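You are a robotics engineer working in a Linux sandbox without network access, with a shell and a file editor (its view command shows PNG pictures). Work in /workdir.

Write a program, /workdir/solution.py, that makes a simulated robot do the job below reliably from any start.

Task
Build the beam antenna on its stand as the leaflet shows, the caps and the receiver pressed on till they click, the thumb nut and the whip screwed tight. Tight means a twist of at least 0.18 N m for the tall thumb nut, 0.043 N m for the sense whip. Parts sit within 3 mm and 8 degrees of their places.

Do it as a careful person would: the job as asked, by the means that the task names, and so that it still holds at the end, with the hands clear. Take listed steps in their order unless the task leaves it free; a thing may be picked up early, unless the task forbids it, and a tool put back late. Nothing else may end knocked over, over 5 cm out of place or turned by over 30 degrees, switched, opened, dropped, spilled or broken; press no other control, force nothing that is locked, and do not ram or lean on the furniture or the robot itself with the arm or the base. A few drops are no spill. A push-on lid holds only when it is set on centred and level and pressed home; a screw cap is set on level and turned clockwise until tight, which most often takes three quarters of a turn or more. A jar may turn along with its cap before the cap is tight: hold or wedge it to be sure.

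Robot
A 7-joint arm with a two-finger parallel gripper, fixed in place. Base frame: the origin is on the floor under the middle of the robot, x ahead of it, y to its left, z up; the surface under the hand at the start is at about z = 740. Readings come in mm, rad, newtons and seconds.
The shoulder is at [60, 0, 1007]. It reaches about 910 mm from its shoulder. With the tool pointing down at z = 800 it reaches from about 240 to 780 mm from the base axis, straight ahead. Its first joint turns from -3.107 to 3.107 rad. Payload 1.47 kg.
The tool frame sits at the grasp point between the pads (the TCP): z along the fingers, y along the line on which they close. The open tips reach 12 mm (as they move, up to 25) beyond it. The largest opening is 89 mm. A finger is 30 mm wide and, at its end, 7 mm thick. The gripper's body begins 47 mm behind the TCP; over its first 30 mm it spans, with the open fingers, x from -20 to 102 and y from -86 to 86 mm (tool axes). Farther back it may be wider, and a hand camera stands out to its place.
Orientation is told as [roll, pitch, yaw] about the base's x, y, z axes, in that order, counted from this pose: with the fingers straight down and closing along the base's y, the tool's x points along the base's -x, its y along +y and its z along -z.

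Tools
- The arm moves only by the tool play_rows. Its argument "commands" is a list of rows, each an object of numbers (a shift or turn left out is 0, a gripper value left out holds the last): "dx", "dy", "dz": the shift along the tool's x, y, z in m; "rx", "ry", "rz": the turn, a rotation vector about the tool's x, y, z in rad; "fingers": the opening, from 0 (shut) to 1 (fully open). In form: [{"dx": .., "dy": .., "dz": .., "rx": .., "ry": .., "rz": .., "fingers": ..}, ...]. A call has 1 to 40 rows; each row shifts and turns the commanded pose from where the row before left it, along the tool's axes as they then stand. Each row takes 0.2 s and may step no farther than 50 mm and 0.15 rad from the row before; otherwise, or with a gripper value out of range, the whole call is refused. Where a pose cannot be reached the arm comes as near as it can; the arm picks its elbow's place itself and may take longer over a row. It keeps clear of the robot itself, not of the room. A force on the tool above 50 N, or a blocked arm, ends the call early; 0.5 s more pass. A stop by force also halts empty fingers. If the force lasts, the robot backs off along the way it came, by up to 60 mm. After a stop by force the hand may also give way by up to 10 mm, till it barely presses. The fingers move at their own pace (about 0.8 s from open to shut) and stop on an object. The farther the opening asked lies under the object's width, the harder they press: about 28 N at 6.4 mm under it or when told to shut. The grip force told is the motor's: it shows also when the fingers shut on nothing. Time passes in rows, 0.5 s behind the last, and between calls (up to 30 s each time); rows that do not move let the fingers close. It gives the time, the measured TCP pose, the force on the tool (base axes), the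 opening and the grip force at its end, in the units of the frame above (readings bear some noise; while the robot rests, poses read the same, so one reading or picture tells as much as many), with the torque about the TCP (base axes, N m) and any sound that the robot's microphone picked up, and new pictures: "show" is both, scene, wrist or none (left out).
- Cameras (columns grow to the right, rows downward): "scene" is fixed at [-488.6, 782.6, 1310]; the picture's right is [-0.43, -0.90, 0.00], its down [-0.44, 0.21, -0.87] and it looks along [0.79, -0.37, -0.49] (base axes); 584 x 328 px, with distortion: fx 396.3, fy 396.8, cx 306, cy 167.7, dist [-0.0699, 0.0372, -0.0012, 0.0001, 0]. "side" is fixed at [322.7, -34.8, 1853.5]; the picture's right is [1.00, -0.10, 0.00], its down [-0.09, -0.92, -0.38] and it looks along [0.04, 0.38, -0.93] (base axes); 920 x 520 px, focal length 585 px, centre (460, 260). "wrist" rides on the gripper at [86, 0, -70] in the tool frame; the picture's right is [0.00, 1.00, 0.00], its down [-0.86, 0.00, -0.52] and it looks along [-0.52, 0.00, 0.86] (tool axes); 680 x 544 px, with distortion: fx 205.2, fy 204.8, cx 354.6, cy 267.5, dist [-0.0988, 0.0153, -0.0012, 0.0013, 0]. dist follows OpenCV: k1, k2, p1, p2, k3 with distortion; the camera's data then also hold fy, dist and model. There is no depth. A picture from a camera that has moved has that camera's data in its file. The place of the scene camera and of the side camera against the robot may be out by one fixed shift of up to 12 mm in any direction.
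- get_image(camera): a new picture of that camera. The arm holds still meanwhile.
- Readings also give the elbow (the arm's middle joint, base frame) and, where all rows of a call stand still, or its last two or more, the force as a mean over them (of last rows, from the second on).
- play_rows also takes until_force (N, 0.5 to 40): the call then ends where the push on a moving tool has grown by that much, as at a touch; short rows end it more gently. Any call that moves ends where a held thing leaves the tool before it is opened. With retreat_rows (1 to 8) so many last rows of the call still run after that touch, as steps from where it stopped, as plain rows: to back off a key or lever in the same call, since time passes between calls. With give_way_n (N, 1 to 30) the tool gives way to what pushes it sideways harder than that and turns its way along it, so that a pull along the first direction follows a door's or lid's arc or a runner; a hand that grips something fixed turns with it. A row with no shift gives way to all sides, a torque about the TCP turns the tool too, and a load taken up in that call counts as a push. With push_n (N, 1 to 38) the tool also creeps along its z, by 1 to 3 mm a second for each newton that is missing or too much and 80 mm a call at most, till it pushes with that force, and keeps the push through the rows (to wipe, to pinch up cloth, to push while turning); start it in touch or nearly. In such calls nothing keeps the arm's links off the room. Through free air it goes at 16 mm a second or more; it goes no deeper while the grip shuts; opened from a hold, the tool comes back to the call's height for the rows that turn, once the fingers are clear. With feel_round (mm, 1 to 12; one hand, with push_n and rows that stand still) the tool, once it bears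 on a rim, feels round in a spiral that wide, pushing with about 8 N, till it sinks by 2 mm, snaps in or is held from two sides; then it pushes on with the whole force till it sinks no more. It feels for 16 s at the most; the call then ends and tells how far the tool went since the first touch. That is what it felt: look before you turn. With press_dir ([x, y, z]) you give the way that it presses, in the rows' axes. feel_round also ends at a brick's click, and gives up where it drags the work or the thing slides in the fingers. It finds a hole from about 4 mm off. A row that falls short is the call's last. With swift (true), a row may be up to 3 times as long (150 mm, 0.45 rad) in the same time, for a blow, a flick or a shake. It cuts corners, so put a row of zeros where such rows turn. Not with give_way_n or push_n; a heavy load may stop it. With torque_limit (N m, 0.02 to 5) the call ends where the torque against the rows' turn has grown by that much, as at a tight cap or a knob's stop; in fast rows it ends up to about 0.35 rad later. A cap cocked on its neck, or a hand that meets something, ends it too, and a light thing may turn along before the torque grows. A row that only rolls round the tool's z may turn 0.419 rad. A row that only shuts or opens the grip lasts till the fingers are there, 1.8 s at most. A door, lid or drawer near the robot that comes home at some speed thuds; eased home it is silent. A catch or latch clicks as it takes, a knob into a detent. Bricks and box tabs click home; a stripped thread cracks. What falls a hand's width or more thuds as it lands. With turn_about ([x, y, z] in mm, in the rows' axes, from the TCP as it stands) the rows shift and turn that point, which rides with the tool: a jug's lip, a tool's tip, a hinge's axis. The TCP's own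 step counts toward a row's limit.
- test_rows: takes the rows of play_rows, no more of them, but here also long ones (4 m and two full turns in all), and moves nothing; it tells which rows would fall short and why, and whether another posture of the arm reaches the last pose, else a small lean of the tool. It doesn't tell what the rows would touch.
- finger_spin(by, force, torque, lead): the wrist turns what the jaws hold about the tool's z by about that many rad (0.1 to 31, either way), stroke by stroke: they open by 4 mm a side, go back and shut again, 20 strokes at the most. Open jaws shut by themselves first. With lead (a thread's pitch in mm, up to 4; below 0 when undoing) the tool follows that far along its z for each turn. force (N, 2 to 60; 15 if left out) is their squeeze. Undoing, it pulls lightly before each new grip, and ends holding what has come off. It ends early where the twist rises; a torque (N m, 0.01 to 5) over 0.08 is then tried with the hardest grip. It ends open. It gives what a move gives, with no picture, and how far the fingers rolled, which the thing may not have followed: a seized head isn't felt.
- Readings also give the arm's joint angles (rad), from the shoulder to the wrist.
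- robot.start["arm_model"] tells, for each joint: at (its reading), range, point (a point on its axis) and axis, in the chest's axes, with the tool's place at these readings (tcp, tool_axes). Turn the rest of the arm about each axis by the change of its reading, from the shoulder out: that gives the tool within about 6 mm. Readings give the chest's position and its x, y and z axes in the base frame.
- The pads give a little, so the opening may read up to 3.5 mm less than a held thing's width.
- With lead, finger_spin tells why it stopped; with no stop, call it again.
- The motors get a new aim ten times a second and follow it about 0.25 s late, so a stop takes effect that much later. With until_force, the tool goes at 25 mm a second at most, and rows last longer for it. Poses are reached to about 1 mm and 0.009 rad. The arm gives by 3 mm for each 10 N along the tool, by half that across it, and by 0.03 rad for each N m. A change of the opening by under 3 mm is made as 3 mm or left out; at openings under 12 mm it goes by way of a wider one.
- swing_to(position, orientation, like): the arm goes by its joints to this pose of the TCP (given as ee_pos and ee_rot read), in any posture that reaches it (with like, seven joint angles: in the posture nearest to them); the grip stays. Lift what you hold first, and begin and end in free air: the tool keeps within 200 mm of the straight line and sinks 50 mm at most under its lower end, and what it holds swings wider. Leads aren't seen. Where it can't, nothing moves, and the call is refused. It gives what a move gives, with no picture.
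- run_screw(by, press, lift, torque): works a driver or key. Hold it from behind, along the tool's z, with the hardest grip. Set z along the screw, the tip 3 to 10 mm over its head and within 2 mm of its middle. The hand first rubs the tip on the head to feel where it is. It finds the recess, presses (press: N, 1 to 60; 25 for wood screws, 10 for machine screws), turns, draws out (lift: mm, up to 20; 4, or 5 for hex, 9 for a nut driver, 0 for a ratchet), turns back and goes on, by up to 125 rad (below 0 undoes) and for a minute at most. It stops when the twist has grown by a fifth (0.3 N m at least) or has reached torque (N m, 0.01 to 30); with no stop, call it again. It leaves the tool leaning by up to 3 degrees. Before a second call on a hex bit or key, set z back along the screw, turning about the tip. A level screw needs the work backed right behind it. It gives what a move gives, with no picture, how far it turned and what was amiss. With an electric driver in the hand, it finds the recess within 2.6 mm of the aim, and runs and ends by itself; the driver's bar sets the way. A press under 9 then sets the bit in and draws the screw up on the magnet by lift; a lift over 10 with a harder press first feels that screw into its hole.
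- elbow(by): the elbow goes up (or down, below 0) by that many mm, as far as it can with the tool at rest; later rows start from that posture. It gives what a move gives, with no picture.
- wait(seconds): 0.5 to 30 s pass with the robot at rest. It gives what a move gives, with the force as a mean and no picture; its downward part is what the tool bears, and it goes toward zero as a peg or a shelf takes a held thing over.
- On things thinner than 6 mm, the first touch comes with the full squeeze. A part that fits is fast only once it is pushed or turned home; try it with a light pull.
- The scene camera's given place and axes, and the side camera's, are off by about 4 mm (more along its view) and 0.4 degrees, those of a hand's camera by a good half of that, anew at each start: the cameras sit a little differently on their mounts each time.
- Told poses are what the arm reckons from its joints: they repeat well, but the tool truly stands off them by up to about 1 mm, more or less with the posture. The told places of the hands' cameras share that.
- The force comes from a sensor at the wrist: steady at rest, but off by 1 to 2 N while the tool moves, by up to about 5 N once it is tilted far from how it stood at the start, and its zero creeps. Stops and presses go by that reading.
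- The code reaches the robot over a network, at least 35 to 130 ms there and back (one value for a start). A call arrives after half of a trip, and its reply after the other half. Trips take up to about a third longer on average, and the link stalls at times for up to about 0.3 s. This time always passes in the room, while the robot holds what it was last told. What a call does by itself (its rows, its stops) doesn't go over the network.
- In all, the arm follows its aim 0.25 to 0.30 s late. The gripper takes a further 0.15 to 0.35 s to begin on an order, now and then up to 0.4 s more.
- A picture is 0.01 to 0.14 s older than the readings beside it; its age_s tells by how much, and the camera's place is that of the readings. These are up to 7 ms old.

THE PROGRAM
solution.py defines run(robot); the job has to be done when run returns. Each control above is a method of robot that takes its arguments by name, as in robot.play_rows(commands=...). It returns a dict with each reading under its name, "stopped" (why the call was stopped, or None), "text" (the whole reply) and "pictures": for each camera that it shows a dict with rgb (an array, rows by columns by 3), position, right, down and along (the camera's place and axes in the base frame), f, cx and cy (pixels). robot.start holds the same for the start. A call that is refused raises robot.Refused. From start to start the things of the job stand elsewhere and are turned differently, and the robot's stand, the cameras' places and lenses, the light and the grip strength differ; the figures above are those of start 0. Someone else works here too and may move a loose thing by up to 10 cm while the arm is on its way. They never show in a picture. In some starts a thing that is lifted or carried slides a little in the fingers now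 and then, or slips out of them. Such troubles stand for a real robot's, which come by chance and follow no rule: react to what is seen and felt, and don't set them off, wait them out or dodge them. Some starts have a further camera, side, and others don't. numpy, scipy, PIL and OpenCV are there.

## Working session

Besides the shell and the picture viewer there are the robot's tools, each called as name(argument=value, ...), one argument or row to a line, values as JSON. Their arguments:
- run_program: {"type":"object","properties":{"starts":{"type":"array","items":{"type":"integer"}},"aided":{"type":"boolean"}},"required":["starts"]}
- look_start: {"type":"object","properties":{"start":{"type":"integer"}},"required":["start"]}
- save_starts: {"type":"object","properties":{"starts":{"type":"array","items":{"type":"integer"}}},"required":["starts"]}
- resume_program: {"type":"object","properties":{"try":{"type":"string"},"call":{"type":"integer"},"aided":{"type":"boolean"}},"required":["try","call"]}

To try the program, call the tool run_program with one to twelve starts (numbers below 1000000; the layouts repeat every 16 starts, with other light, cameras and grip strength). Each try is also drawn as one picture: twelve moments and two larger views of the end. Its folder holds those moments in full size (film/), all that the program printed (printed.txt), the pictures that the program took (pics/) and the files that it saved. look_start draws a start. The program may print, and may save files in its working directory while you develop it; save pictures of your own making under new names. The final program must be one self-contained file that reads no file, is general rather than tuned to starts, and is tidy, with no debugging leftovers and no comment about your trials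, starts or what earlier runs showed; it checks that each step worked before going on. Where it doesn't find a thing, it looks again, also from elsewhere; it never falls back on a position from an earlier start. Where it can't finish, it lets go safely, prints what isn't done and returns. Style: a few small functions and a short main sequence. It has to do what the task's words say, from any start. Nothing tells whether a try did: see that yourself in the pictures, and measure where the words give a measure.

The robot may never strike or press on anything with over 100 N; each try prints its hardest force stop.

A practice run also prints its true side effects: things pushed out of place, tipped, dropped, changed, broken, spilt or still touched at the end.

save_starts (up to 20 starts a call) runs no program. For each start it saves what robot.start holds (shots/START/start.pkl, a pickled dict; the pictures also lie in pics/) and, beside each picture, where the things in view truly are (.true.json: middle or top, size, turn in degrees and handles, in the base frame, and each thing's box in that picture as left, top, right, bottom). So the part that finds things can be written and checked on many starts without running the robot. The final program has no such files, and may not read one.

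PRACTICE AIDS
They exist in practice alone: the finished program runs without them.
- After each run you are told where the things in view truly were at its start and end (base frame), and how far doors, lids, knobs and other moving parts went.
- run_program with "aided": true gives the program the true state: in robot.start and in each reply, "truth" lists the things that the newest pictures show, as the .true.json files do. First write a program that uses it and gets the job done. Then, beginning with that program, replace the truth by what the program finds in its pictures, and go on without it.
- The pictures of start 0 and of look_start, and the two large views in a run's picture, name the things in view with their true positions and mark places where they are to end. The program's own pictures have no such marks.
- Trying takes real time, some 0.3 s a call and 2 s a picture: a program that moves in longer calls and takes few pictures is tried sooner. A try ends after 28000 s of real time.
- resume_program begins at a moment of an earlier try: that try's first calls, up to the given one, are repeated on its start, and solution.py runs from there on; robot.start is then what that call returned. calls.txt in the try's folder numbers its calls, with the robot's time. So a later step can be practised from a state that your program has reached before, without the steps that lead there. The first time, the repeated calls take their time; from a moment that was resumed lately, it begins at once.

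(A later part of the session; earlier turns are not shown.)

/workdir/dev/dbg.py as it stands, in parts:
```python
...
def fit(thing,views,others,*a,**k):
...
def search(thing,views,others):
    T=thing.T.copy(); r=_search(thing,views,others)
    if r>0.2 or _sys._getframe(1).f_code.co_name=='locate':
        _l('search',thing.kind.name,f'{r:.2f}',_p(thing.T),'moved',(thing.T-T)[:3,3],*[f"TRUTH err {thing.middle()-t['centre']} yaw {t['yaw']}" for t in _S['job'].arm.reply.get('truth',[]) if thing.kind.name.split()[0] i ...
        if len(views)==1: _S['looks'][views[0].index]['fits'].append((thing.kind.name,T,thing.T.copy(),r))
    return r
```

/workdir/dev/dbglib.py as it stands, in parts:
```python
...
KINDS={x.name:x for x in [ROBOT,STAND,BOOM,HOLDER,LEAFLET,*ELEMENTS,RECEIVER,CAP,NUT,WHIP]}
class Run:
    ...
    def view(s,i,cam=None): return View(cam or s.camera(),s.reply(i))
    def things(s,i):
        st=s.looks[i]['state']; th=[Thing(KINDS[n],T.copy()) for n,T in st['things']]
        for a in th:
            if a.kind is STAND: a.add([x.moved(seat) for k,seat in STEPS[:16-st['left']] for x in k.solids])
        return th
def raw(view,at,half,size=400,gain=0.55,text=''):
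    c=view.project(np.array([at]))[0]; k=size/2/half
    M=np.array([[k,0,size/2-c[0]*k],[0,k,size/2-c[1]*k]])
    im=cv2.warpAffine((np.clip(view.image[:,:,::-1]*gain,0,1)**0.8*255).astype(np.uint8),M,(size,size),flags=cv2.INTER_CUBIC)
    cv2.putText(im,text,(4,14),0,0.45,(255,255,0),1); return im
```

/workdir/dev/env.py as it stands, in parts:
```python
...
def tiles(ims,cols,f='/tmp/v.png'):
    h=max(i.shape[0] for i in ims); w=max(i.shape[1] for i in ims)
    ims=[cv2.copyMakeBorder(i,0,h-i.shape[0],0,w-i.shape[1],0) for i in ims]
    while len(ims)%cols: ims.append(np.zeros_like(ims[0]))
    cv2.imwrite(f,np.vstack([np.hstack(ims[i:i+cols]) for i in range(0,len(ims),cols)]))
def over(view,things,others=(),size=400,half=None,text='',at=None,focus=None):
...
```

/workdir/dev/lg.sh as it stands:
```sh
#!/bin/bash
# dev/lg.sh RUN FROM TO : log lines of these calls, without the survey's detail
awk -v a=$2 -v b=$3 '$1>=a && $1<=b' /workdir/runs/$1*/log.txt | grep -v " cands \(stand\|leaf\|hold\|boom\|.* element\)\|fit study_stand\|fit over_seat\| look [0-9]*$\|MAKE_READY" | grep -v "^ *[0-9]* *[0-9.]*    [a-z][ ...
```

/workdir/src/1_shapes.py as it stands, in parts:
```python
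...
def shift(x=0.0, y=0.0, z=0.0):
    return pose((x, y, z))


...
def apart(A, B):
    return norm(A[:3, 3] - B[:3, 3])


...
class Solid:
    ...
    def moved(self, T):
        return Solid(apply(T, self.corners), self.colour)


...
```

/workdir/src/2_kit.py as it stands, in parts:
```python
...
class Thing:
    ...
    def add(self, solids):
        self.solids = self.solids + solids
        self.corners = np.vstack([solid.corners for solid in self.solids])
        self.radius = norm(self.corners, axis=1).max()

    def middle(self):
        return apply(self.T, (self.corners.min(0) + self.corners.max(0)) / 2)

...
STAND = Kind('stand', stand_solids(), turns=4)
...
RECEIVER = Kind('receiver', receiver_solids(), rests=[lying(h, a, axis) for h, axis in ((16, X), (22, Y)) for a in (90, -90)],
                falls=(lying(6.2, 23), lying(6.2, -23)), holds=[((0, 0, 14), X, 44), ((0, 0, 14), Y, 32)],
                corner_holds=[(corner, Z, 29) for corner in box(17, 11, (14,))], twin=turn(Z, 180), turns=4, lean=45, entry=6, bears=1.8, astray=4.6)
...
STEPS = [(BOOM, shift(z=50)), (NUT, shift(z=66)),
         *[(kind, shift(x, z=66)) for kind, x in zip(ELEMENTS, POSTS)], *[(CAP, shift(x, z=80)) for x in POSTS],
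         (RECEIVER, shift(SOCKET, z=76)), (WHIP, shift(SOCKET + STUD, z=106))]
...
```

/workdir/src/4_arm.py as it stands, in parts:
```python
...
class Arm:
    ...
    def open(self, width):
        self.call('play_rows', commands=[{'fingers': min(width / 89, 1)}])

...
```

View /tmp/v.png

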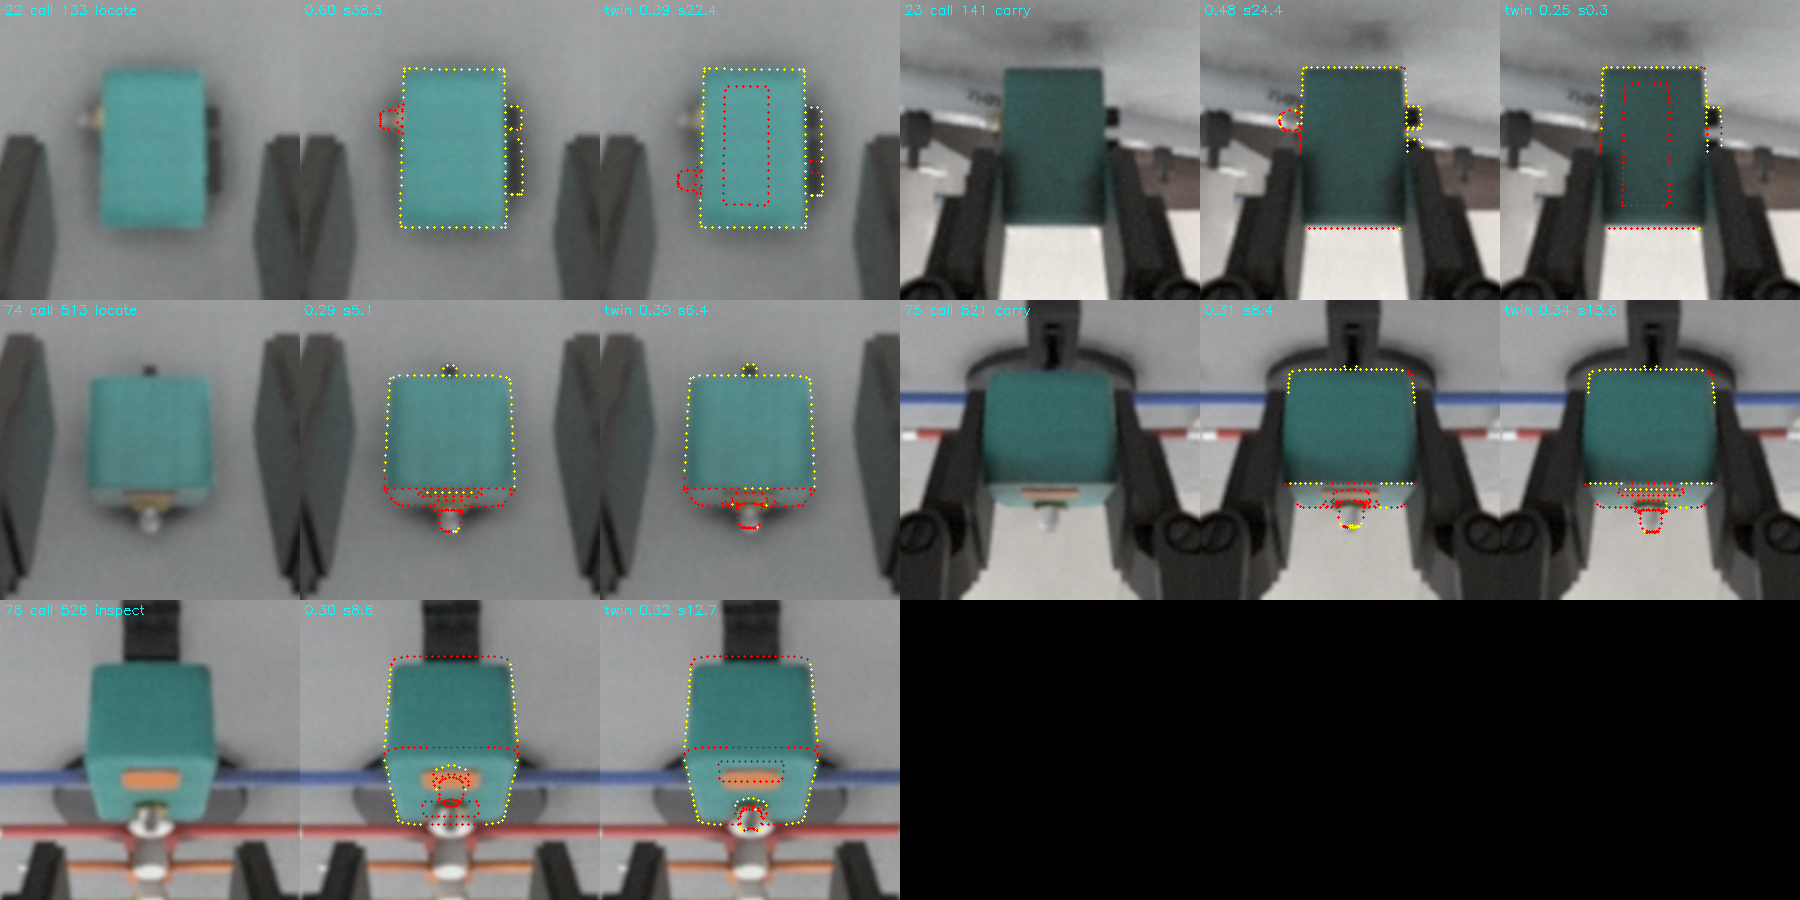

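```bash
cd /workdir; grep -h -A12 '"signal receiver"' shots/0/pics/000_scene.true.json | tr -d '\n ' | cut -c1-300; echo; cat > /tmp/s.py <<'P'
exec(open('/workdir/dev/dbglib.py').read())
ims=[]
for s in (18,19,22,24,27,30):
    r=Run(f'039_start{s}')
    for i,l in enumerate(r.looks):
        if l['by']=='inspect' and l['state']['left']==2 or l['by']=='carry' and l['state']['left']==1 and any(f[0]=='stand' for f in l['fits']):
            v=r.view(i); th=r.things(i); A=[f for f in l['fits'] if f[0]=='stand'][0][2]; me=Thing(RECEIVER,A@STEPS[14][1]@shift(z=1.8*(l['by']=='inspect')))
            oth=[Thing(STAND,A)]; oth[0].add([x.moved(seat) for k,seat in STEPS[:14] for x in k.solids])
            a=fit(me,[v],oth,(1,1,1,.01,.01,.01)); half=38*205/apart(v.T,me.T)
            ims+=[raw(v,me.middle(),half,300,text=f'{s} {l["by"]}'),over(v,[me],oth,300,half,f'{a:.2f}',me.middle())]
tiles(ims,6)
P
python3 /tmp/s.py
```

```text
{"time_s":0.0,"things":[{"name":"antennaboom","centre":[298.0,303.0,759.0],"size":[432.0,16.0,38.0],"yaw":140.0,"tilt":0,"foot_top_z":[740.0,778.0],"box":[325,146,361,236]},{"name":"blueantennaelement","centre":[842.0,338.0,747.0],"size":[22.0,176.0,14.0],"yaw":47.0,"tilt":0,"foot_top_z":[740.0,754.
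```

View /tmp/v.png

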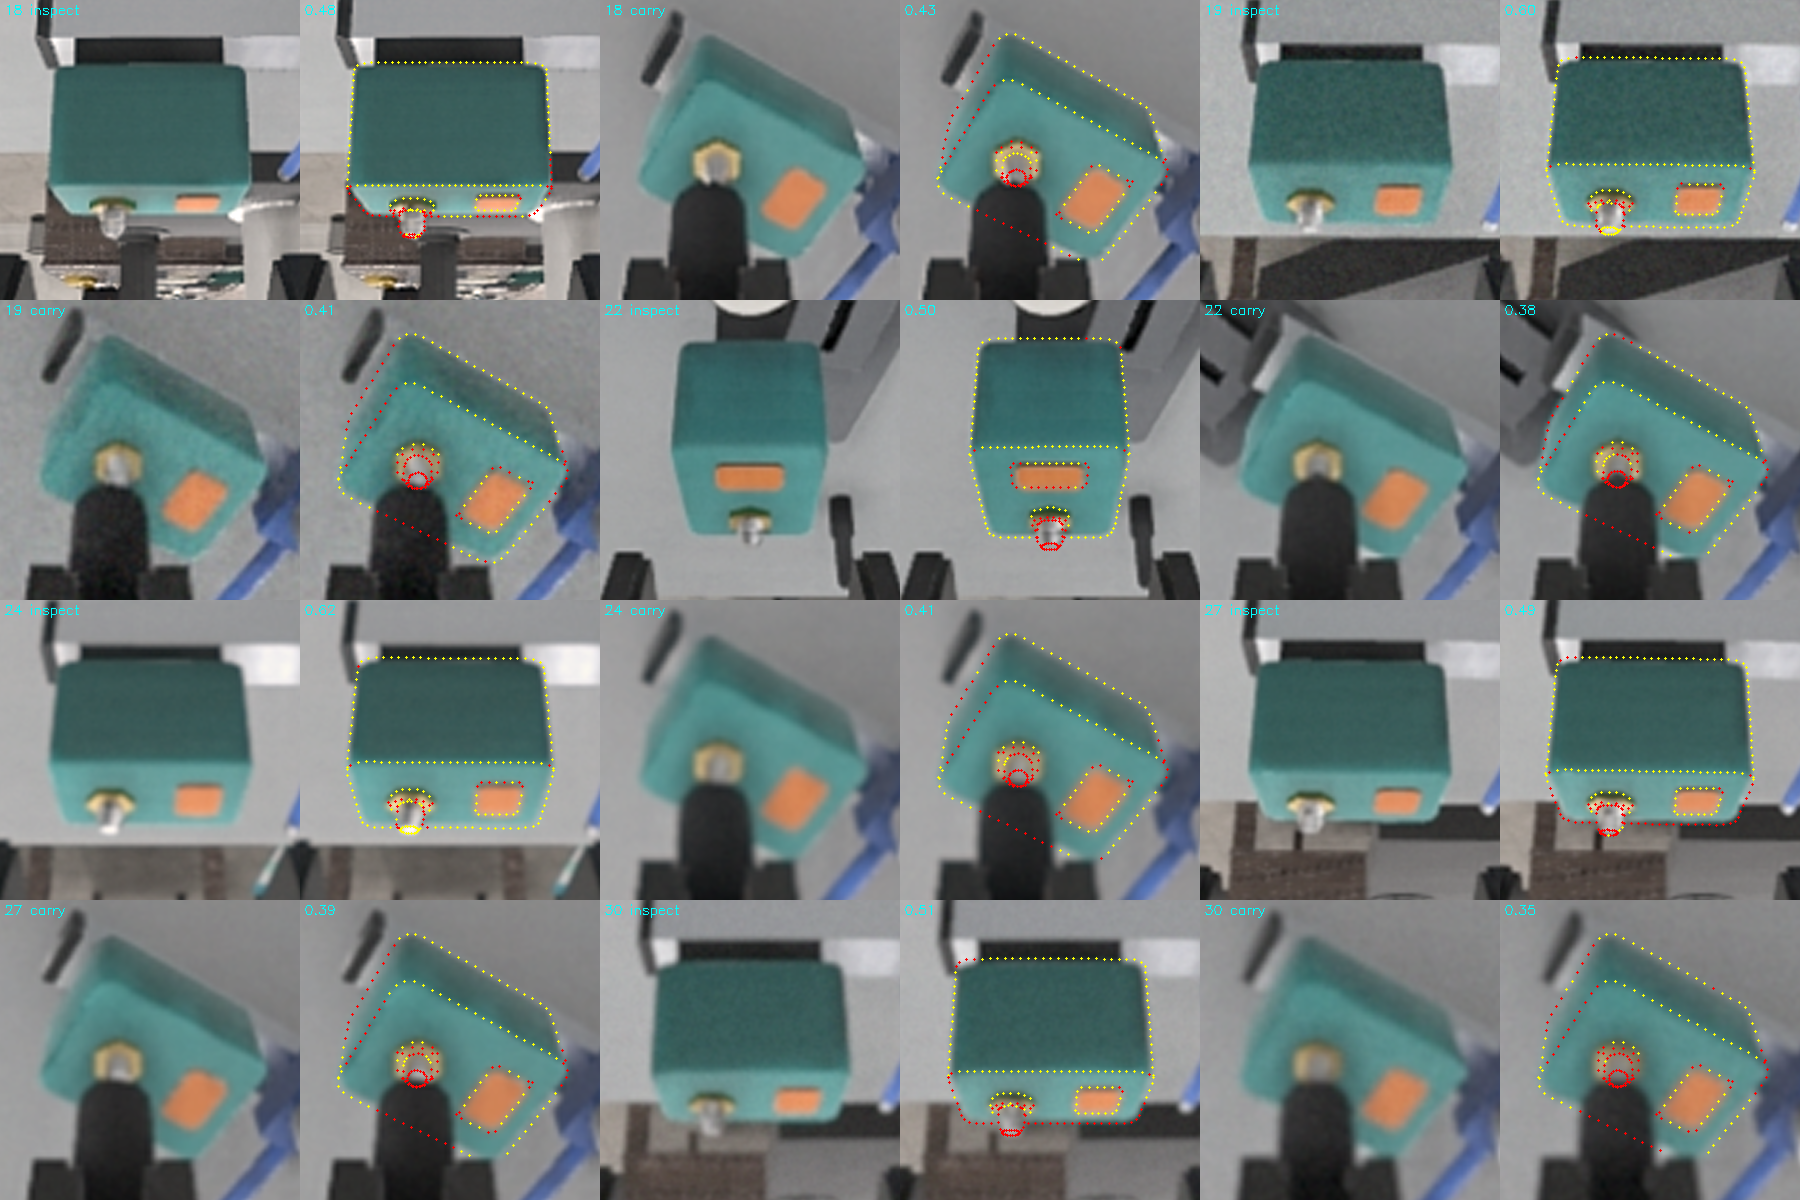

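```bash
cd /workdir; dev/lg.sh 039_start17 383 397 150; echo ...;  dev/lg.sh 039_start17 516 537 170; echo; dev/lg.sh 039_start30 19 36 150
```

```text
383 . play_ n1 look [521.5 -4.5 891.7] y0.0 t0.1 F [0.1 0.  0.4] o 24.0 0.1
383 fit inspect stand 0.55 [523.0 39.8 740.2] y-90.2 t0.1 moved [ 0.2   0.11 -0.05] turned 0.2 
383 fit inspect cap 0.30 [522.7 -3.9 819.4] y-90.2 t0.2 moved [-0.    0.3  -0.86] turned 0.3 
383 MOUNT_NEXT cap
383 GRASP cap[372.0 422.0 740.0] y-15.0 t0.0
384 . play_ n1 [522.4 -4.2 899.4] y0.1 t0.1 F [-0.1  0.1  0.4] o 24.0 0.0
385 . play_ n1 o30 [522.4 -4.3 899.3] y0.1 t0.1 F [0.  0.1 0.5] o 30.0 0.0
386 . swing [372.7 421.3 899.5] y0.1 t0.1 F [0.  0.1 0.4] o 30.0 0.1 [ 0.91  0.25  0.02  1.93 -0.01  0.96  0.94]
387 . play_ n3 [372.5 422.3 812.5] y0.1 t0.1 F [0.  0.1 0.5] o 30.0 0.1
387 LOCATE cap[372.0 422.0 740.0] y-15.0 t0.0
388 . play_ n1 look [372.7 422.3 812.5] y0.0 t0.1 F [-0.1  0.1  0.6] o 30.0 0.0
388 search cap 0.59 [372.5 422.2 740.0] y-3.0 t0.0 moved [ 0.49  0.16 -0.01]
389 . play_ n1 [372.6 422.3 812.5] y-2.7 t0.2 F [0.  0.1 0.7] o 30.0 0.0
390 . play_ n9 F4 [372.7 422.6 767.7] y-2.7 t0.2 F [-0.1  0.1  0.6] o 30.0 0.0
391 . play_ n1 o0 [372.7 422.6 767.6] y-2.7 t0.2 F [0.  0.2 0.5] o 15.1 27.7
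391 plan width 16 grip [0.2 -0.0 27.6] y-0.0 t0.0 target [522.5 -70.2 820.2] y-0.2 t0.1
391 INSERT
391 CARRY
392 . play_ n5 [372.3 421.5 902.1] y-2.7 t0.2 F [-0.1 -0.4  0.1] o 15.1 28.1
393 . swing [522.4 -70.2 902.7] y-0.4 t0.2 F [-0.2  0.2  0.5] o 10.8 25.3 [-0.11  0.07 -0.04  2.15  0.    0.92 -0.14]
394 . play_ n2 [523.3 -70.4 867.8] y-0.4 t0.2 F [-0.3 -0.2  0.6] o 10.8 25.0
395 . play_ n1 look [522.8 -70.3 867.7] y-0.4 t0.2 F [0.1 0.  0.5] o 10.8 25.1
395 fit carry cap -0.03 [523.1 -70.4 838.8] y-0.4 t0.2 moved [ 0.41 -0.03 -1.28] turned 0.0 
395 SETBACK the cap does not sit right in the fingers
395 LET_GO
395 RELEASE
396 . play_ n1 o24 [522.8 -70.3 867.6] y-0.4 t0.1 F [0.  0.1 0.5] o 23.6 0.0
397 . play_ n2 [522.5 -70.1 912.9] y-0.4 t0.2 F [ 0.4 -0.1  0.2] o 23.6 0.0
397 SURVEY
397 LOOK_ROUND
...
516 . play_ n2 [521.6 -137.3 894.1] y-30.5 t0.5 F [0.2 0.2 0.3] o 24.8 0.1
516 INSPECT cap[522.2 -136.3 819.9] y-90.3 t0.3
517 . play_ n1 look [521.9 -137.3 894.1] y-30.5 t0.5 F [0.  0.2 0.4] o 24.8 0.1
517 fit inspect stand 0.49 [523.0 38.8 740.7] y-90.3 t0.1 moved [-0.26 -1.35 -0.1 ] turned 0.2 
517 fit inspect cap 0.26 [522.2 -137.3 820.6] y-90.3 t0.7 moved [0.12 0.11 0.29] turned 0.6 
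517 MOUNT_NEXT receiver
517 GRASP receiver[471.1 528.8 755.6] y51.9 t90.0
518 . play_ n1 [521.8 -137.3 899.4] y-30.5 t0.5 F [0.  0.2 0.2] o 24.8 0.2
519 . play_ n1 o58 [521.9 -137.3 899.4] y-30.5 t0.5 F [0.  0.2 0.3] o 57.6 0.0
520 . swing [628.2 175.4 894.6] y48.0 t25.0 F [ 0.  -0.1  0.1] o 57.6 0.0 [ 0.15  0.59  0.    1.45  0.43  1.28 -0.89]
521 . swing [490.7 513.5 900.8] y142.4 t52.7 F [ 0.2 -0.3 -0.4] o 57.6 0.0 [ 0.56  1.08  0.06  0.79  0.81  1.62 -1.99]
522 . play_ n3 [490.6 513.3 814.2] y142.2 t52.7 F [ 0.  -0.3 -0.8] o 57.6 0.1
522 LOCATE receiver[471.1 528.8 755.6] y51.9 t90.0
523 . play_ n1 look [490.7 513.2 814.2] y142.2 t52.7 F [ 0.2 -0.3 -0.4] o 57.6 0.0
523 search receiver 0.53 [470.6 528.9 755.6] y52.3 t90.0 moved [-0.46  0.15 -0.01]
524 . play_ n1 [490.7 513.2 814.1] y142.2 t52.7 F [ 0.2 -0.4 -0.4] o 57.6 0.0
525 . play_ n9 F4 [491.1 513.4 769.7] y142.3 t52.7 F [ 0.4 -0.2 -0.1] o 57.6 0.1
526 . play_ n1 o0 [491.3 513.2 769.3] y142.1 t52.7 F [ 0.2 -0.2 -0.5] o 43.9 28.2
526 plan width 44 grip [-0.0 13.7 26.0] y90.0 t37.5 target [523.8 242.6 817.2] y-90.3 t0.1
526 INSERT
526 CARRY
527 . play_ n5 [490.6 513.3 905.1] y142.5 t52.6 F [ 0.2 -0.2 -0.9] o 43.9 27.3
528 . swing [521.9 384.8 895.7] y71.3 t41.3 F [ 0.2  0.  -0.7] o 43.9 27.6 [ 0.46  0.98  0.03  0.85  0.52  1.78 -0.8 ]
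529 . swing [538.1 242.5 907.8] y-0.1 t37.5 F [ 0.3 -0.2 -0.4] o 43.9 27.4 [ 0.36  0.88 -0.    0.93  0.24  1.94  0.38]
530 . play_ n2 [537.4 242.3 861.4] y0.0 t37.5 F [ 0.4 -0.3  0. ] o 43.9 27.4
531 . play_ n1 look [537.2 242.2 861.2] y0.0 t37.5 F [ 0.2 -0.2 -0.6] o 43.9 27.4
531 fit carry receiver 0.06 [525.2 242.0 838.4] y-90.1 t0.3 moved [ 1.75 -0.29  3.16] turned 0.2 
531 fit insert stand 0.42 [524.6 39.9 740.9] y-89.9 t0.0 moved [1.62 1.1  0.18] turned 0.4 
532 . play_ n1 [538.5 243.8 851.6] y0.0 t37.5 F [ 0.3 -0.2 -0.4] o 43.9 27.7
533 . play_ n4 F4 [538.0 243.9 846.1] y-0.0 t37.6 F [0.  0.  0.6] o 43.9 27.8 stopped in row 4: the force on the tool changed by as much as was aske
533 RELEASE
534 . play_ n1 o52 [538.1 243.5 846.2] y-0.0 t37.5 F [ 0.1 -0.1  0. ] o 52.0 0.1
535 . play_ n2 [537.5 243.2 890.6] y-0.0 t37.5 F [ 0.1 -0.1 -0.6] o 52.0 0.1
535 INSPECT receiver[524.3 243.8 816.9] y-89.9 t0.0
536 . play_ n1 look [537.8 243.3 890.9] y-0.0 t37.5 F [ 0.1  0.  -0.2] o 52.0 0.1
536 fit inspect stand 0.49 [523.2 40.6 740.8] y-90.1 t0.2 moved [-1.34  0.76 -0.09] turned 0.2 
536 fit inspect receiver 0.01 [523.0 244.6 818.8] y-90.1 t0.2 moved [-0.37 -0.09  2.08] turned 0.2 
536 SETBACK the receiver does not sit on its seat
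536 LET_GO
537 . play_ n1 [537.5 243.5 901.5] y-0.0 t37.5 F [ 0.3 -0.1 -0.3] o 52.0 0.0
537 SURVEY
537 LOOK_ROUND

19 . play_ n1 look [505.0 37.7 889.5] y-75.9 t0.2 F [0.1 0.1 0. ] o 88.7 0.1
19 fit refit boom 0.76 [349.7 2.7 740.0] y-91.0 t0.8 moved [-0.28  0.01 -0.09] turned 0.3 
19 fit refit leaflet 0.81 [684.3 29.9 740.6] y-94.6 t0.1 moved [-1.99  0.32  0.21] turned 0.2 
19 fit refit holder 0.63 [551.9 416.9 740.1] y-72.2 t0.1 moved [-0.92 -0.57  0.08] turned 0.1 
19 fit refit whip 0.86 [454.9 359.2 748.5] y-162.5 t93.0 moved [-0.93 -0.54  0.1 ] turned 0.0 
19 fit refit cap 0.84 [500.3 287.5 739.7] y-12.5 t0.0 moved [-0.97 -0.8  -0.17] turned 2.0 
19 fit refit cap 0.82 [286.4 180.1 739.8] y-168.6 t0.0 moved [-1.02 -1.53 -0.15] turned 1.1 
19 fit refit cap 0.75 [380.5 370.3 739.7] y-160.0 t0.0 moved [-0.77 -0.55 -0.13] turned 14.3 
19 fit refit cap 0.87 [401.8 198.6 739.8] y-168.7 t0.0 moved [-1.3  -2.29 -0.17] turned 2.2 
19 fit refit cap 0.75 [654.2 395.8 740.0] y31.2 t0.0 moved [-1.49 -0.25 -0.01] turned 25.5 
19 fit refit green element 0.75 [685.0 -376.4 739.5] y176.7 t0.0 moved [ 0.05 -0.28 -0.21] turned 0.0 
19 fit refit cap 0.70 [349.4 451.5 739.8] y119.2 t0.0 moved [-0.88 -0.66 -0.08] turned 24.7 
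19 fit refit thumb nut 0.57 [547.4 203.9 747.3] y37.2 t78.0 moved [-1.55 -0.37  0.01] turned 0.3 
19 fit refit blue element 0.71 [424.0 -173.9 739.9] y7.4 t0.1 moved [-0.07  0.09  0.01] turned 0.0 
19 fit refit orange element 0.70 [631.8 -98.3 739.6] y175.1 t0.1 moved [-0.04  0.05  0.06] turned 0.1 
19 fit refit purple element 0.73 [457.8 -386.1 740.2] y41.2 t0.0 moved [ 0.06 -0.05  0.04] turned 0.0 
19 fit refit yellow element 0.70 [523.6 -121.3 740.6] y47.3 t0.1 moved [-0.03  0.14  0.2 ] turned 0.1 
19 fit refit red element 0.70 [291.2 -307.5 740.0] y10.8 t0.0 moved [ 0.04 -0.02 -0.01] turned 0.1 
19 fit refit receiver 0.54 [529.5 452.6 759.7] y9.0 t90.1 moved [-0.92 -0.7  -0.15] turned 1.5 
19 fit refit stand 0.54 [523.2 39.4 739.3] y-89.9 t0.3 moved [-0.09  0.03 -0.13] turned 0.3 
19 LAY_OUT
19 RESTAGE thumb nut[547.4 203.9 747.3] y37.2 t78.0
19 GRASP thumb nut[547.4 203.9 747.3] y37.2 t78.0
20 . play_ n1 o39 [505.0 37.7 889.5] y-75.9 t0.2 F [ 0.1  0.1 -0.1] o 39.1 0.2
21 . play_ n1 [505.1 37.5 899.1] y-75.9 t0.2 F [0.2 0.1 0. ] o 39.1 0.0
22 . swing [570.9 173.3 904.0] y-52.6 t37.3 F [ 0.1 -0.2  0.1] o 39.1 0.0 [0.09 0.55 0.   1.53 0.54 1.46 0.84]
23 . play_ n3 [570.6 173.3 816.7] y-52.6 t37.4 F [ 0.  -0.1  0. ] o 39.1 0.1
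23 LOCATE thumb nut[547.4 203.9 747.3] y37.2 t78.0
24 . play_ n1 look [570.6 173.4 816.7] y-52.7 t37.4 F [ 0.2 -0.2  0.2] o 39.1 0.1
24 search thumb nut 0.71 [549.2 200.5 747.3] y39.1 t78.0 moved [ 1.77 -3.46  0.01]
25 . play_ n1 [573.0 171.1 816.4] y-50.9 t37.4 F [0.2 0.  0.1] o 39.1 0.1
26 . play_ n9 F4 [573.0 171.1 771.7] y-50.9 t37.4 F [ 0.3 -0.1  0.2] o 39.1 0.1
27 . play_ n1 o0 [573.1 171.0 771.9] y-50.9 t37.3 F [ 0.3 -0.2  0.5] o 25.3 28.2
27 plan width 25 grip [-0.0 16.2 42.3] y-90.0 t40.5 target [414.0 290.0 740.0] y180.0 t0.0
27 CARRY
28 . play_ n5 [573.0 171.3 907.1] y-50.9 t37.4 F [ 0.2 -0.1 -0.1] o 25.3 28.1
29 . swing [505.3 260.4 931.3] y21.1 t39.5 F [ 0.2 -0.1  0. ] o 25.3 28.0 [ 0.23  0.21  0.04  1.99  0.77  1.12 -0.53]
30 . swing [413.7 273.8 917.2] y90.1 t40.6 F [ 0.3 -0.1  0. ] o 25.3 27.6 [ 0.33 -0.14  0.1   2.48  1.05  0.77 -1.91]
31 . play_ n5 [414.1 273.9 793.6] y90.1 t40.5 F [ 0.  -0.1 -0.1] o 25.3 28.3
32 . play_ n1 look [413.7 273.8 793.9] y90.0 t40.5 F [0.1 0.  0. ] o 25.3 28.1
32 fit carry thumb nut 0.56 [413.5 289.0 752.1] y180.0 t0.1 moved [-0.17 -0.99  0.47] turned 0.0 
33 . play_ n8 F3 [414.4 274.5 786.5] y90.0 t40.5 F [ 0.1 -0.3  0.8] o 25.3 28.0 stopped in row 7: the force on the tool changed by as much as was aske
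34 . play_ n4 F3 [414.4 274.4 786.5] y90.0 t40.5 F [ 0.2 -0.4  1. ] o 25.3 27.8 stopped in row 3: the force on the tool changed by as much as was aske
34 SETBACK the thumb nut met something on its way down
34 LET_GO
35 . play_ n5 [414.1 273.7 916.4] y90.0 t40.5 F [ 0.2  0.  -0.4] o 25.3 27.1
36 . swing [505.6 259.7 930.1] y21.3 t39.5 F [ 0.   0.1 -0.2] o 25.3 28.1 [ 0.3   0.22 -0.04  1.98  0.79  1.13 -0.55]
```

```bash
cd /workdir; python3 /tmp/s.py >/dev/null 2>&1; cat > /tmp/rv.py <<'P'
exec(open('/workdir/dev/dbglib.py').read())
r=Run(sys.argv[1]); ims=[]; kind=[k for n,k in KINDS.items() if sys.argv[2] in n][0]; a,b=map(int,sys.argv[3:5]) if len(sys.argv)>3 else (0,1e9)
for i,l in enumerate(r.looks):
    for n,T0,T,rating in l['fits']:
        if n==kind.name and a<=l['call']<=b:
            v=r.view(i); th=r.things(i); me=[t for t in th if t.kind is kind and apart(t.T,T0)<300]; me=sorted(me,key=lambda t:apart(t.T,T0))[:1]; oth=[t for t in th if t not in me]; me=Thing(kind,T)
            half=min(me.radius+12,70)*205/norm(v.T[:3,3]-me.middle())
            ims+=[raw(v,me.middle(),half,300,text=f'{i} call {l["call"]} {l["by"]}'),over(v,[me],oth,300,half,f'{rating:.2f}',me.middle())]
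tiles(ims,6)
P
python3 /tmp/rv.py 039_start17 receiver; cp /tmp/v.png /tmp/v1.png; python3 /tmp/rv.py 039_start17 cap 383 397; cp /tmp/v.png /tmp/v2.png; python3 /tmp/rv.py 039_start30 nut 19 60; python3 -c "
import cv2,numpy as np
cv2.imwrite('/tmp/v.png',np.vstack([cv2.imread(f) for f in ('/tmp/v1.png','/tmp/v2.png','/tmp/v.png')]))"
```

```text
(no output)
```

View /tmp/v.png

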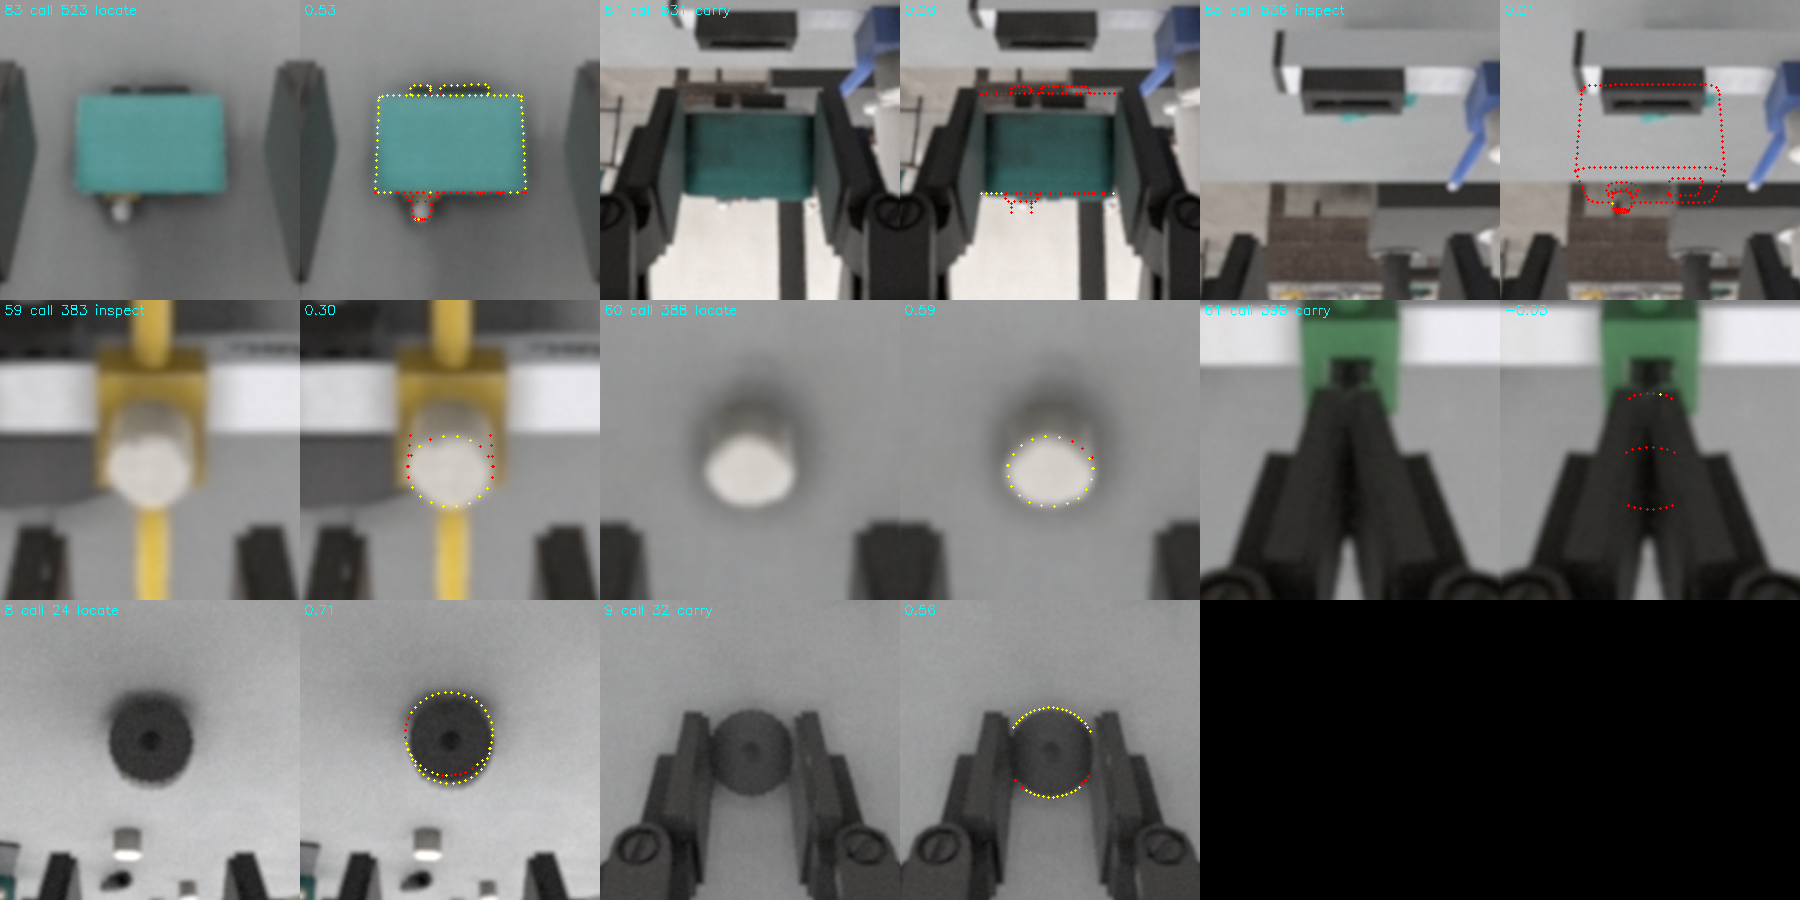

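```bash
cd /workdir; cat > dev/inhand.py <<'P'
import glob,re,collections,sys,numpy as np
R=collections.defaultdict(list)
for f in sorted([x for a in sys.argv[1:] for x in glob.glob(f'/workdir/runs/{a}*/log.txt')]):
    L=open(f).read().split('\n'); mode=None
    for l in L:
        if ' INSERT' in l: mode='mount'
        if ' RESTAGE' in l: mode='stage'
        g=re.search(r'fit carry ([a-z ]+) (-?\d\.\d\d) .*moved \[(.*?)\] turned (\S+)',l)
        if g: R[g[1].split()[-1],mode].append((float(g[2]),round(float(np.linalg.norm([float(x) for x in g[3].split()])),1),float(g[4]),f.split('/')[-2][1:].replace('_start','/')+'@'+l.split()[0]))
for k,v in sorted(R.items()):
    v.sort(); print(k,len(v),'med',np.median([x[0] for x in v]),'low',*[f'{a}({b},{d})' for a,b,c,d in v[:6]],'| far',*[f'{b}({a},{d})' for a,b,c,d in sorted(v,key=lambda x:-x[1])[:3]])
P
python3 dev/inhand.py 039; python3 dev/inhand.py 034;  dev/lg.sh 039_start23 128 139 150
```

```text
('boom', 'mount') 11 med 0.45 low 0.41(2.9,39/27@198) 0.42(0.3,39/17@127) 0.43(1.0,39/23@200) 0.43(1.2,39/16@188) 0.44(0.6,39/29@188) 0.45(0.3,39/19@151) | far 3.0(0.46,39/22@231) 2.9(0.41,39/27@198) 1.2(0.43,39/16@188)
('cap', 'mount') 67 med 0.3 low -0.03(1.3,39/17@395) 0.15(0.2,39/26@501) 0.17(0.6,39/29@489) 0.2(0.4,39/18@304) 0.2(1.0,39/18@276) 0.21(0.2,39/29@366) | far 1.3(-0.03,39/17@395) 1.3(0.29,39/16@375) 1.3(0.3,39/16@432)
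('cap', 'stage') 33 med 0.22 low 0.02(1.1,39/16@94) 0.04(1.1,39/24@115) 0.08(0.6,39/17@456) 0.13(0.3,39/22@178) 0.13(0.5,39/16@124) 0.13(0.5,39/17@438) | far 2.8(0.28,39/26@96) 1.9(0.34,39/27@75) 1.3(0.21,39/29@81)
('element', 'mount') 66 med 0.66 low 0.58(6.0,39/17@237) 0.59(0.4,39/17@220) 0.6(0.4,39/16@278) 0.6(0.5,39/17@271) 0.61(0.6,39/27@281) 0.61(1.2,39/30@347) | far 6.0(0.58,39/17@237) 4.1(0.61,39/27@451) 2.9(0.61,39/17@254)
('element', 'stage') 20 med 0.575 low 0.51(0.1,39/23@65) 0.51(0.6,39/29@66) 0.52(0.1,39/27@48) 0.52(0.3,39/29@51) 0.53(0.7,39/23@49) 0.53(0.8,39/17@47) | far 2.5(0.57,39/16@79) 1.2(0.54,39/22@64) 1.0(0.58,39/22@49)
('nut', 'mount') 11 med 0.77 low 0.71(0.4,39/16@205) 0.74(0.6,39/17@144) 0.75(0.5,39/18@143) 0.76(0.1,39/24@180) 0.76(0.7,39/30@228) 0.77(0.5,39/19@168) | far 1.1(0.77,39/26@209) 0.9(0.78,39/27@215) 0.7(0.76,39/30@228)
('nut', 'stage') 15 med 0.54 low 0.29(0.4,39/16@46) 0.31(0.3,39/29@33) 0.4(0.3,39/24@32) 0.43(1.1,39/19@32) 0.48(0.3,39/26@47) 0.51(0.2,39/30@86) | far 1.3(0.65,39/31@32) 1.1(0.43,39/19@32) 1.1(0.56,39/30@32)
('receiver', 'mount') 11 med 0.38 low 0.06(3.6,39/17@531) 0.29(0.5,39/30@532) 0.29(1.1,39/24@497) 0.31(0.3,39/16@521) 0.37(0.2,39/29@528) 0.38(0.9,39/19@486) | far 3.6(0.06,39/17@531) 1.6(0.42,39/26@544) 1.6(0.52,39/23@534)
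('receiver', 'stage') 11 med 0.31 low 0.17(0.3,39/29@112) 0.19(1.0,39/24@130) 0.22(0.6,39/19@118) 0.27(0.4,39/30@168) 0.29(0.6,39/26@127) 0.31(0.5,39/19@469) | far 1.2(0.47,39/26@144) 1.0(0.19,39/24@130) 1.0(0.68,39/23@128)
('whip', 'mount') 9 med 0.62 low 0.59(0.6,39/18@472) 0.6(0.2,39/29@568) 0.6(0.3,39/23@561) 0.62(0.2,39/30@560) 0.62(0.8,39/19@514) 0.63(0.3,39/27@678) | far 0.8(0.62,39/19@514) 0.6(0.59,39/18@472) 0.5(0.68,39/26@573)
('whip', 'stage') 14 med 0.585 low 0.41(1.1,39/16@172) 0.41(2.4,39/16@156) 0.43(0.9,39/17@111) 0.43(1.0,39/26@159) 0.47(1.6,39/23@185) 0.51(1.0,39/18@94) | far 2.4(0.41,39/16@156) 1.6(0.47,39/23@185) 1.6(0.51,39/30@196)
('boom', 'mount') 14 med 0.485 low 0.41(0.4,34/12@110) 0.42(0.3,34/7@157) 0.42(0.5,34/6@128) 0.43(0.3,34/8@178) 0.43(0.5,34/4@145) 0.46(1.9,34/15@168) | far 1.9(0.46,34/15@168) 1.4(0.49,34/9@163) 1.2(0.51,34/8@288)
('cap', 'mount') 54 med 0.34 low 0.15(0.6,34/4@443) 0.19(0.3,34/4@335) 0.2(0.8,34/6@426) 0.21(0.6,34/15@575) 0.21(0.8,34/4@360) 0.22(0.7,34/5@496) | far 1.4(0.4,34/12@377) 1.2(0.38,34/15@489) 0.9(0.26,34/9@336)
('cap', 'stage') 30 med 0.26 low -0.1(1.0,34/6@94) -0.04(0.8,34/13@95) 0.03(0.1,34/8@113) 0.08(0.3,34/8@130) 0.14(1.2,34/0@124) 0.16(0.5,34/0@109) | far 1.4(0.24,34/8@95) 1.3(0.19,34/4@67) 1.3(0.37,34/0@94)
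('element', 'mount') 60 med 0.665 low 0.57(3.6,34/15@377) 0.58(0.6,34/14@304) 0.59(0.4,34/4@285) 0.6(0.5,34/4@264) 0.62(0.3,34/15@396) 0.62(0.3,34/0@305) | far 3.6(0.57,34/15@377) 1.6(0.7,34/15@343) 1.4(0.66,34/6@215)
('element', 'stage') 26 med 0.565 low 0.46(2.0,34/12@63) 0.49(0.9,34/6@63) 0.5(0.4,34/14@137) 0.5(0.5,34/0@78) 0.5(0.8,34/5@65) 0.51(0.6,34/7@62) | far 2.0(0.46,34/12@63) 1.4(0.65,34/6@48) 1.2(0.53,34/13@49)
('nut', 'mount') 10 med 0.785 low 0.71(0.4,34/4@162) 0.75(0.8,34/12@127) 0.76(1.4,34/9@185) 0.77(0.3,34/5@175) 0.78(0.5,34/10@331) 0.79(0.2,34/0@191) | far 1.4(0.76,34/9@185) 1.3(0.79,34/8@305) 0.8(0.75,34/12@127)
('nut', 'stage') 14 med 0.63 low 0.27(0.4,34/8@32) 0.34(1.4,34/13@31) 0.41(0.7,34/5@32) 0.58(0.8,34/10@47) 0.6(0.7,34/0@30) 0.6(1.7,34/0@46) | far 4.6(0.66,34/15@33) 2.4(0.67,34/6@32) 1.7(0.6,34/0@46)
('receiver', 'mount') 9 med 0.43 low 0.39(1.5,34/12@481) 0.39(1.6,34/4@473) 0.41(1.1,34/9@509) 0.42(1.6,34/0@529) 0.43(1.8,34/10@680) 0.44(1.5,34/14@549) | far 1.8(0.43,34/10@680) 1.6(0.39,34/4@473) 1.6(0.42,34/0@529)
('receiver', 'stage') 11 med 0.26 low 0.22(0.7,34/13@110) 0.23(0.4,34/10@779) 0.24(0.5,34/5@125) 0.25(0.6,34/14@183) 0.25(0.6,34/15@136) 0.26(0.6,34/4@98) | far 1.9(0.4,34/0@140) 1.0(0.71,34/10@142) 0.7(0.22,34/13@110)
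('whip', 'mount') 7 med 0.6 low 0.53(0.6,34/5@556) 0.59(0.8,34/9@538) 0.6(1.1,34/0@556) 0.6(1.6,34/15@632) 0.62(0.1,34/4@501) 0.65(0.4,34/14@577) | far 1.6(0.6,34/15@632) 1.1(0.6,34/0@556) 0.8(0.59,34/9@538)
('whip', 'stage') 13 med 0.61 low 0.34(0.8,34/4@114) 0.46(0.5,34/4@129) 0.48(0.2,34/10@157) 0.53(1.1,34/15@152) 0.53(1.6,34/6@112) 0.57(0.8,34/7@141) | far 1.6(0.53,34/6@112) 1.6(0.69,34/0@159) 1.5(0.78,34/5@142)
128 . play_ n1 look [-19.5 645.4 802.9] y-29.9 t44.9 F [-0.4 -0.6 -0.5] o 29.7 26.3
128 fit carry receiver 0.68 [-32.9 670.3 774.1] y-33.1 t90.0 moved [0.74 0.55 0.27] turned 0.3 
129 . play_ n8 F3 [-20.8 645.9 792.9] y-29.9 t44.9 F [-1.  -0.4  0.1] o 29.7 25.6 stopped in row 8: the force on the tool changed by as much as was as
129 RELEASE
130 . play_ n1 o43 [-20.2 645.6 792.9] y-29.9 t44.9 F [-0.7 -0.9  0. ] o 43.2 0.1
131 . play_ n2 [-20.4 644.6 837.3] y-29.9 t44.8 F [-0.5 -0.7 -0.2] o 43.2 0.2
131 RESTAGE whip[27.7 593.9 748.7] y-85.5 t93.0
131 GRASP whip[27.7 593.9 748.7] y-85.5 t93.0
132 . play_ n3 [-20.6 645.5 914.0] y-29.9 t44.9 F [-0.6 -0.2 -0.2] o 43.2 0.0
133 . play_ n1 o24 [-20.4 645.7 914.2] y-29.9 t44.9 F [-0.7 -0.6 -0.2] o 24.3 0.0
134 . swing [-74.1 556.0 840.7] y-2.8 t11.2 F [ 0.4 -0.2 -0.1] o 24.3 0.2 [1.74 0.6  0.04 1.55 0.08 1.16 1.78]
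135 . swing [-24.0 590.3 903.0] y4.1 t52.5 F [ 0.5 -0.2  0.4] o 24.3 0.1 [ 2.02  0.73 -0.01  1.35 -0.83  1.52  2.19]
136 . play_ n3 [-24.2 590.0 814.5] y4.1 t52.6 F [1.1 0.1 0.4] o 24.3 0.0
136 LOCATE whip[27.7 593.9 748.7] y-85.5 t93.0
137 . play_ n1 look [-24.2 589.9 814.4] y4.2 t52.5 F [ 0.7 -0.1  0.6] o 24.3 0.2
137 search whip 0.61 [29.2 593.2 748.7] y-91.4 t93.0 moved [ 1.51 -0.73 -0.  ]
137 SETBACK there is no way to take the whip
137 LET_GO
138 . play_ n3 [-24.2 588.7 902.0] y4.4 t52.5 F [ 0.9 -0.3  0.7] o 24.3 0.0
138 SURVEY
138 LOOK_ROUND
139 . play_ n1 o89 [-24.2 589.9 902.5] y4.2 t52.5 F [ 0.8 -0.3  0.4] o 88.8 0.1
```

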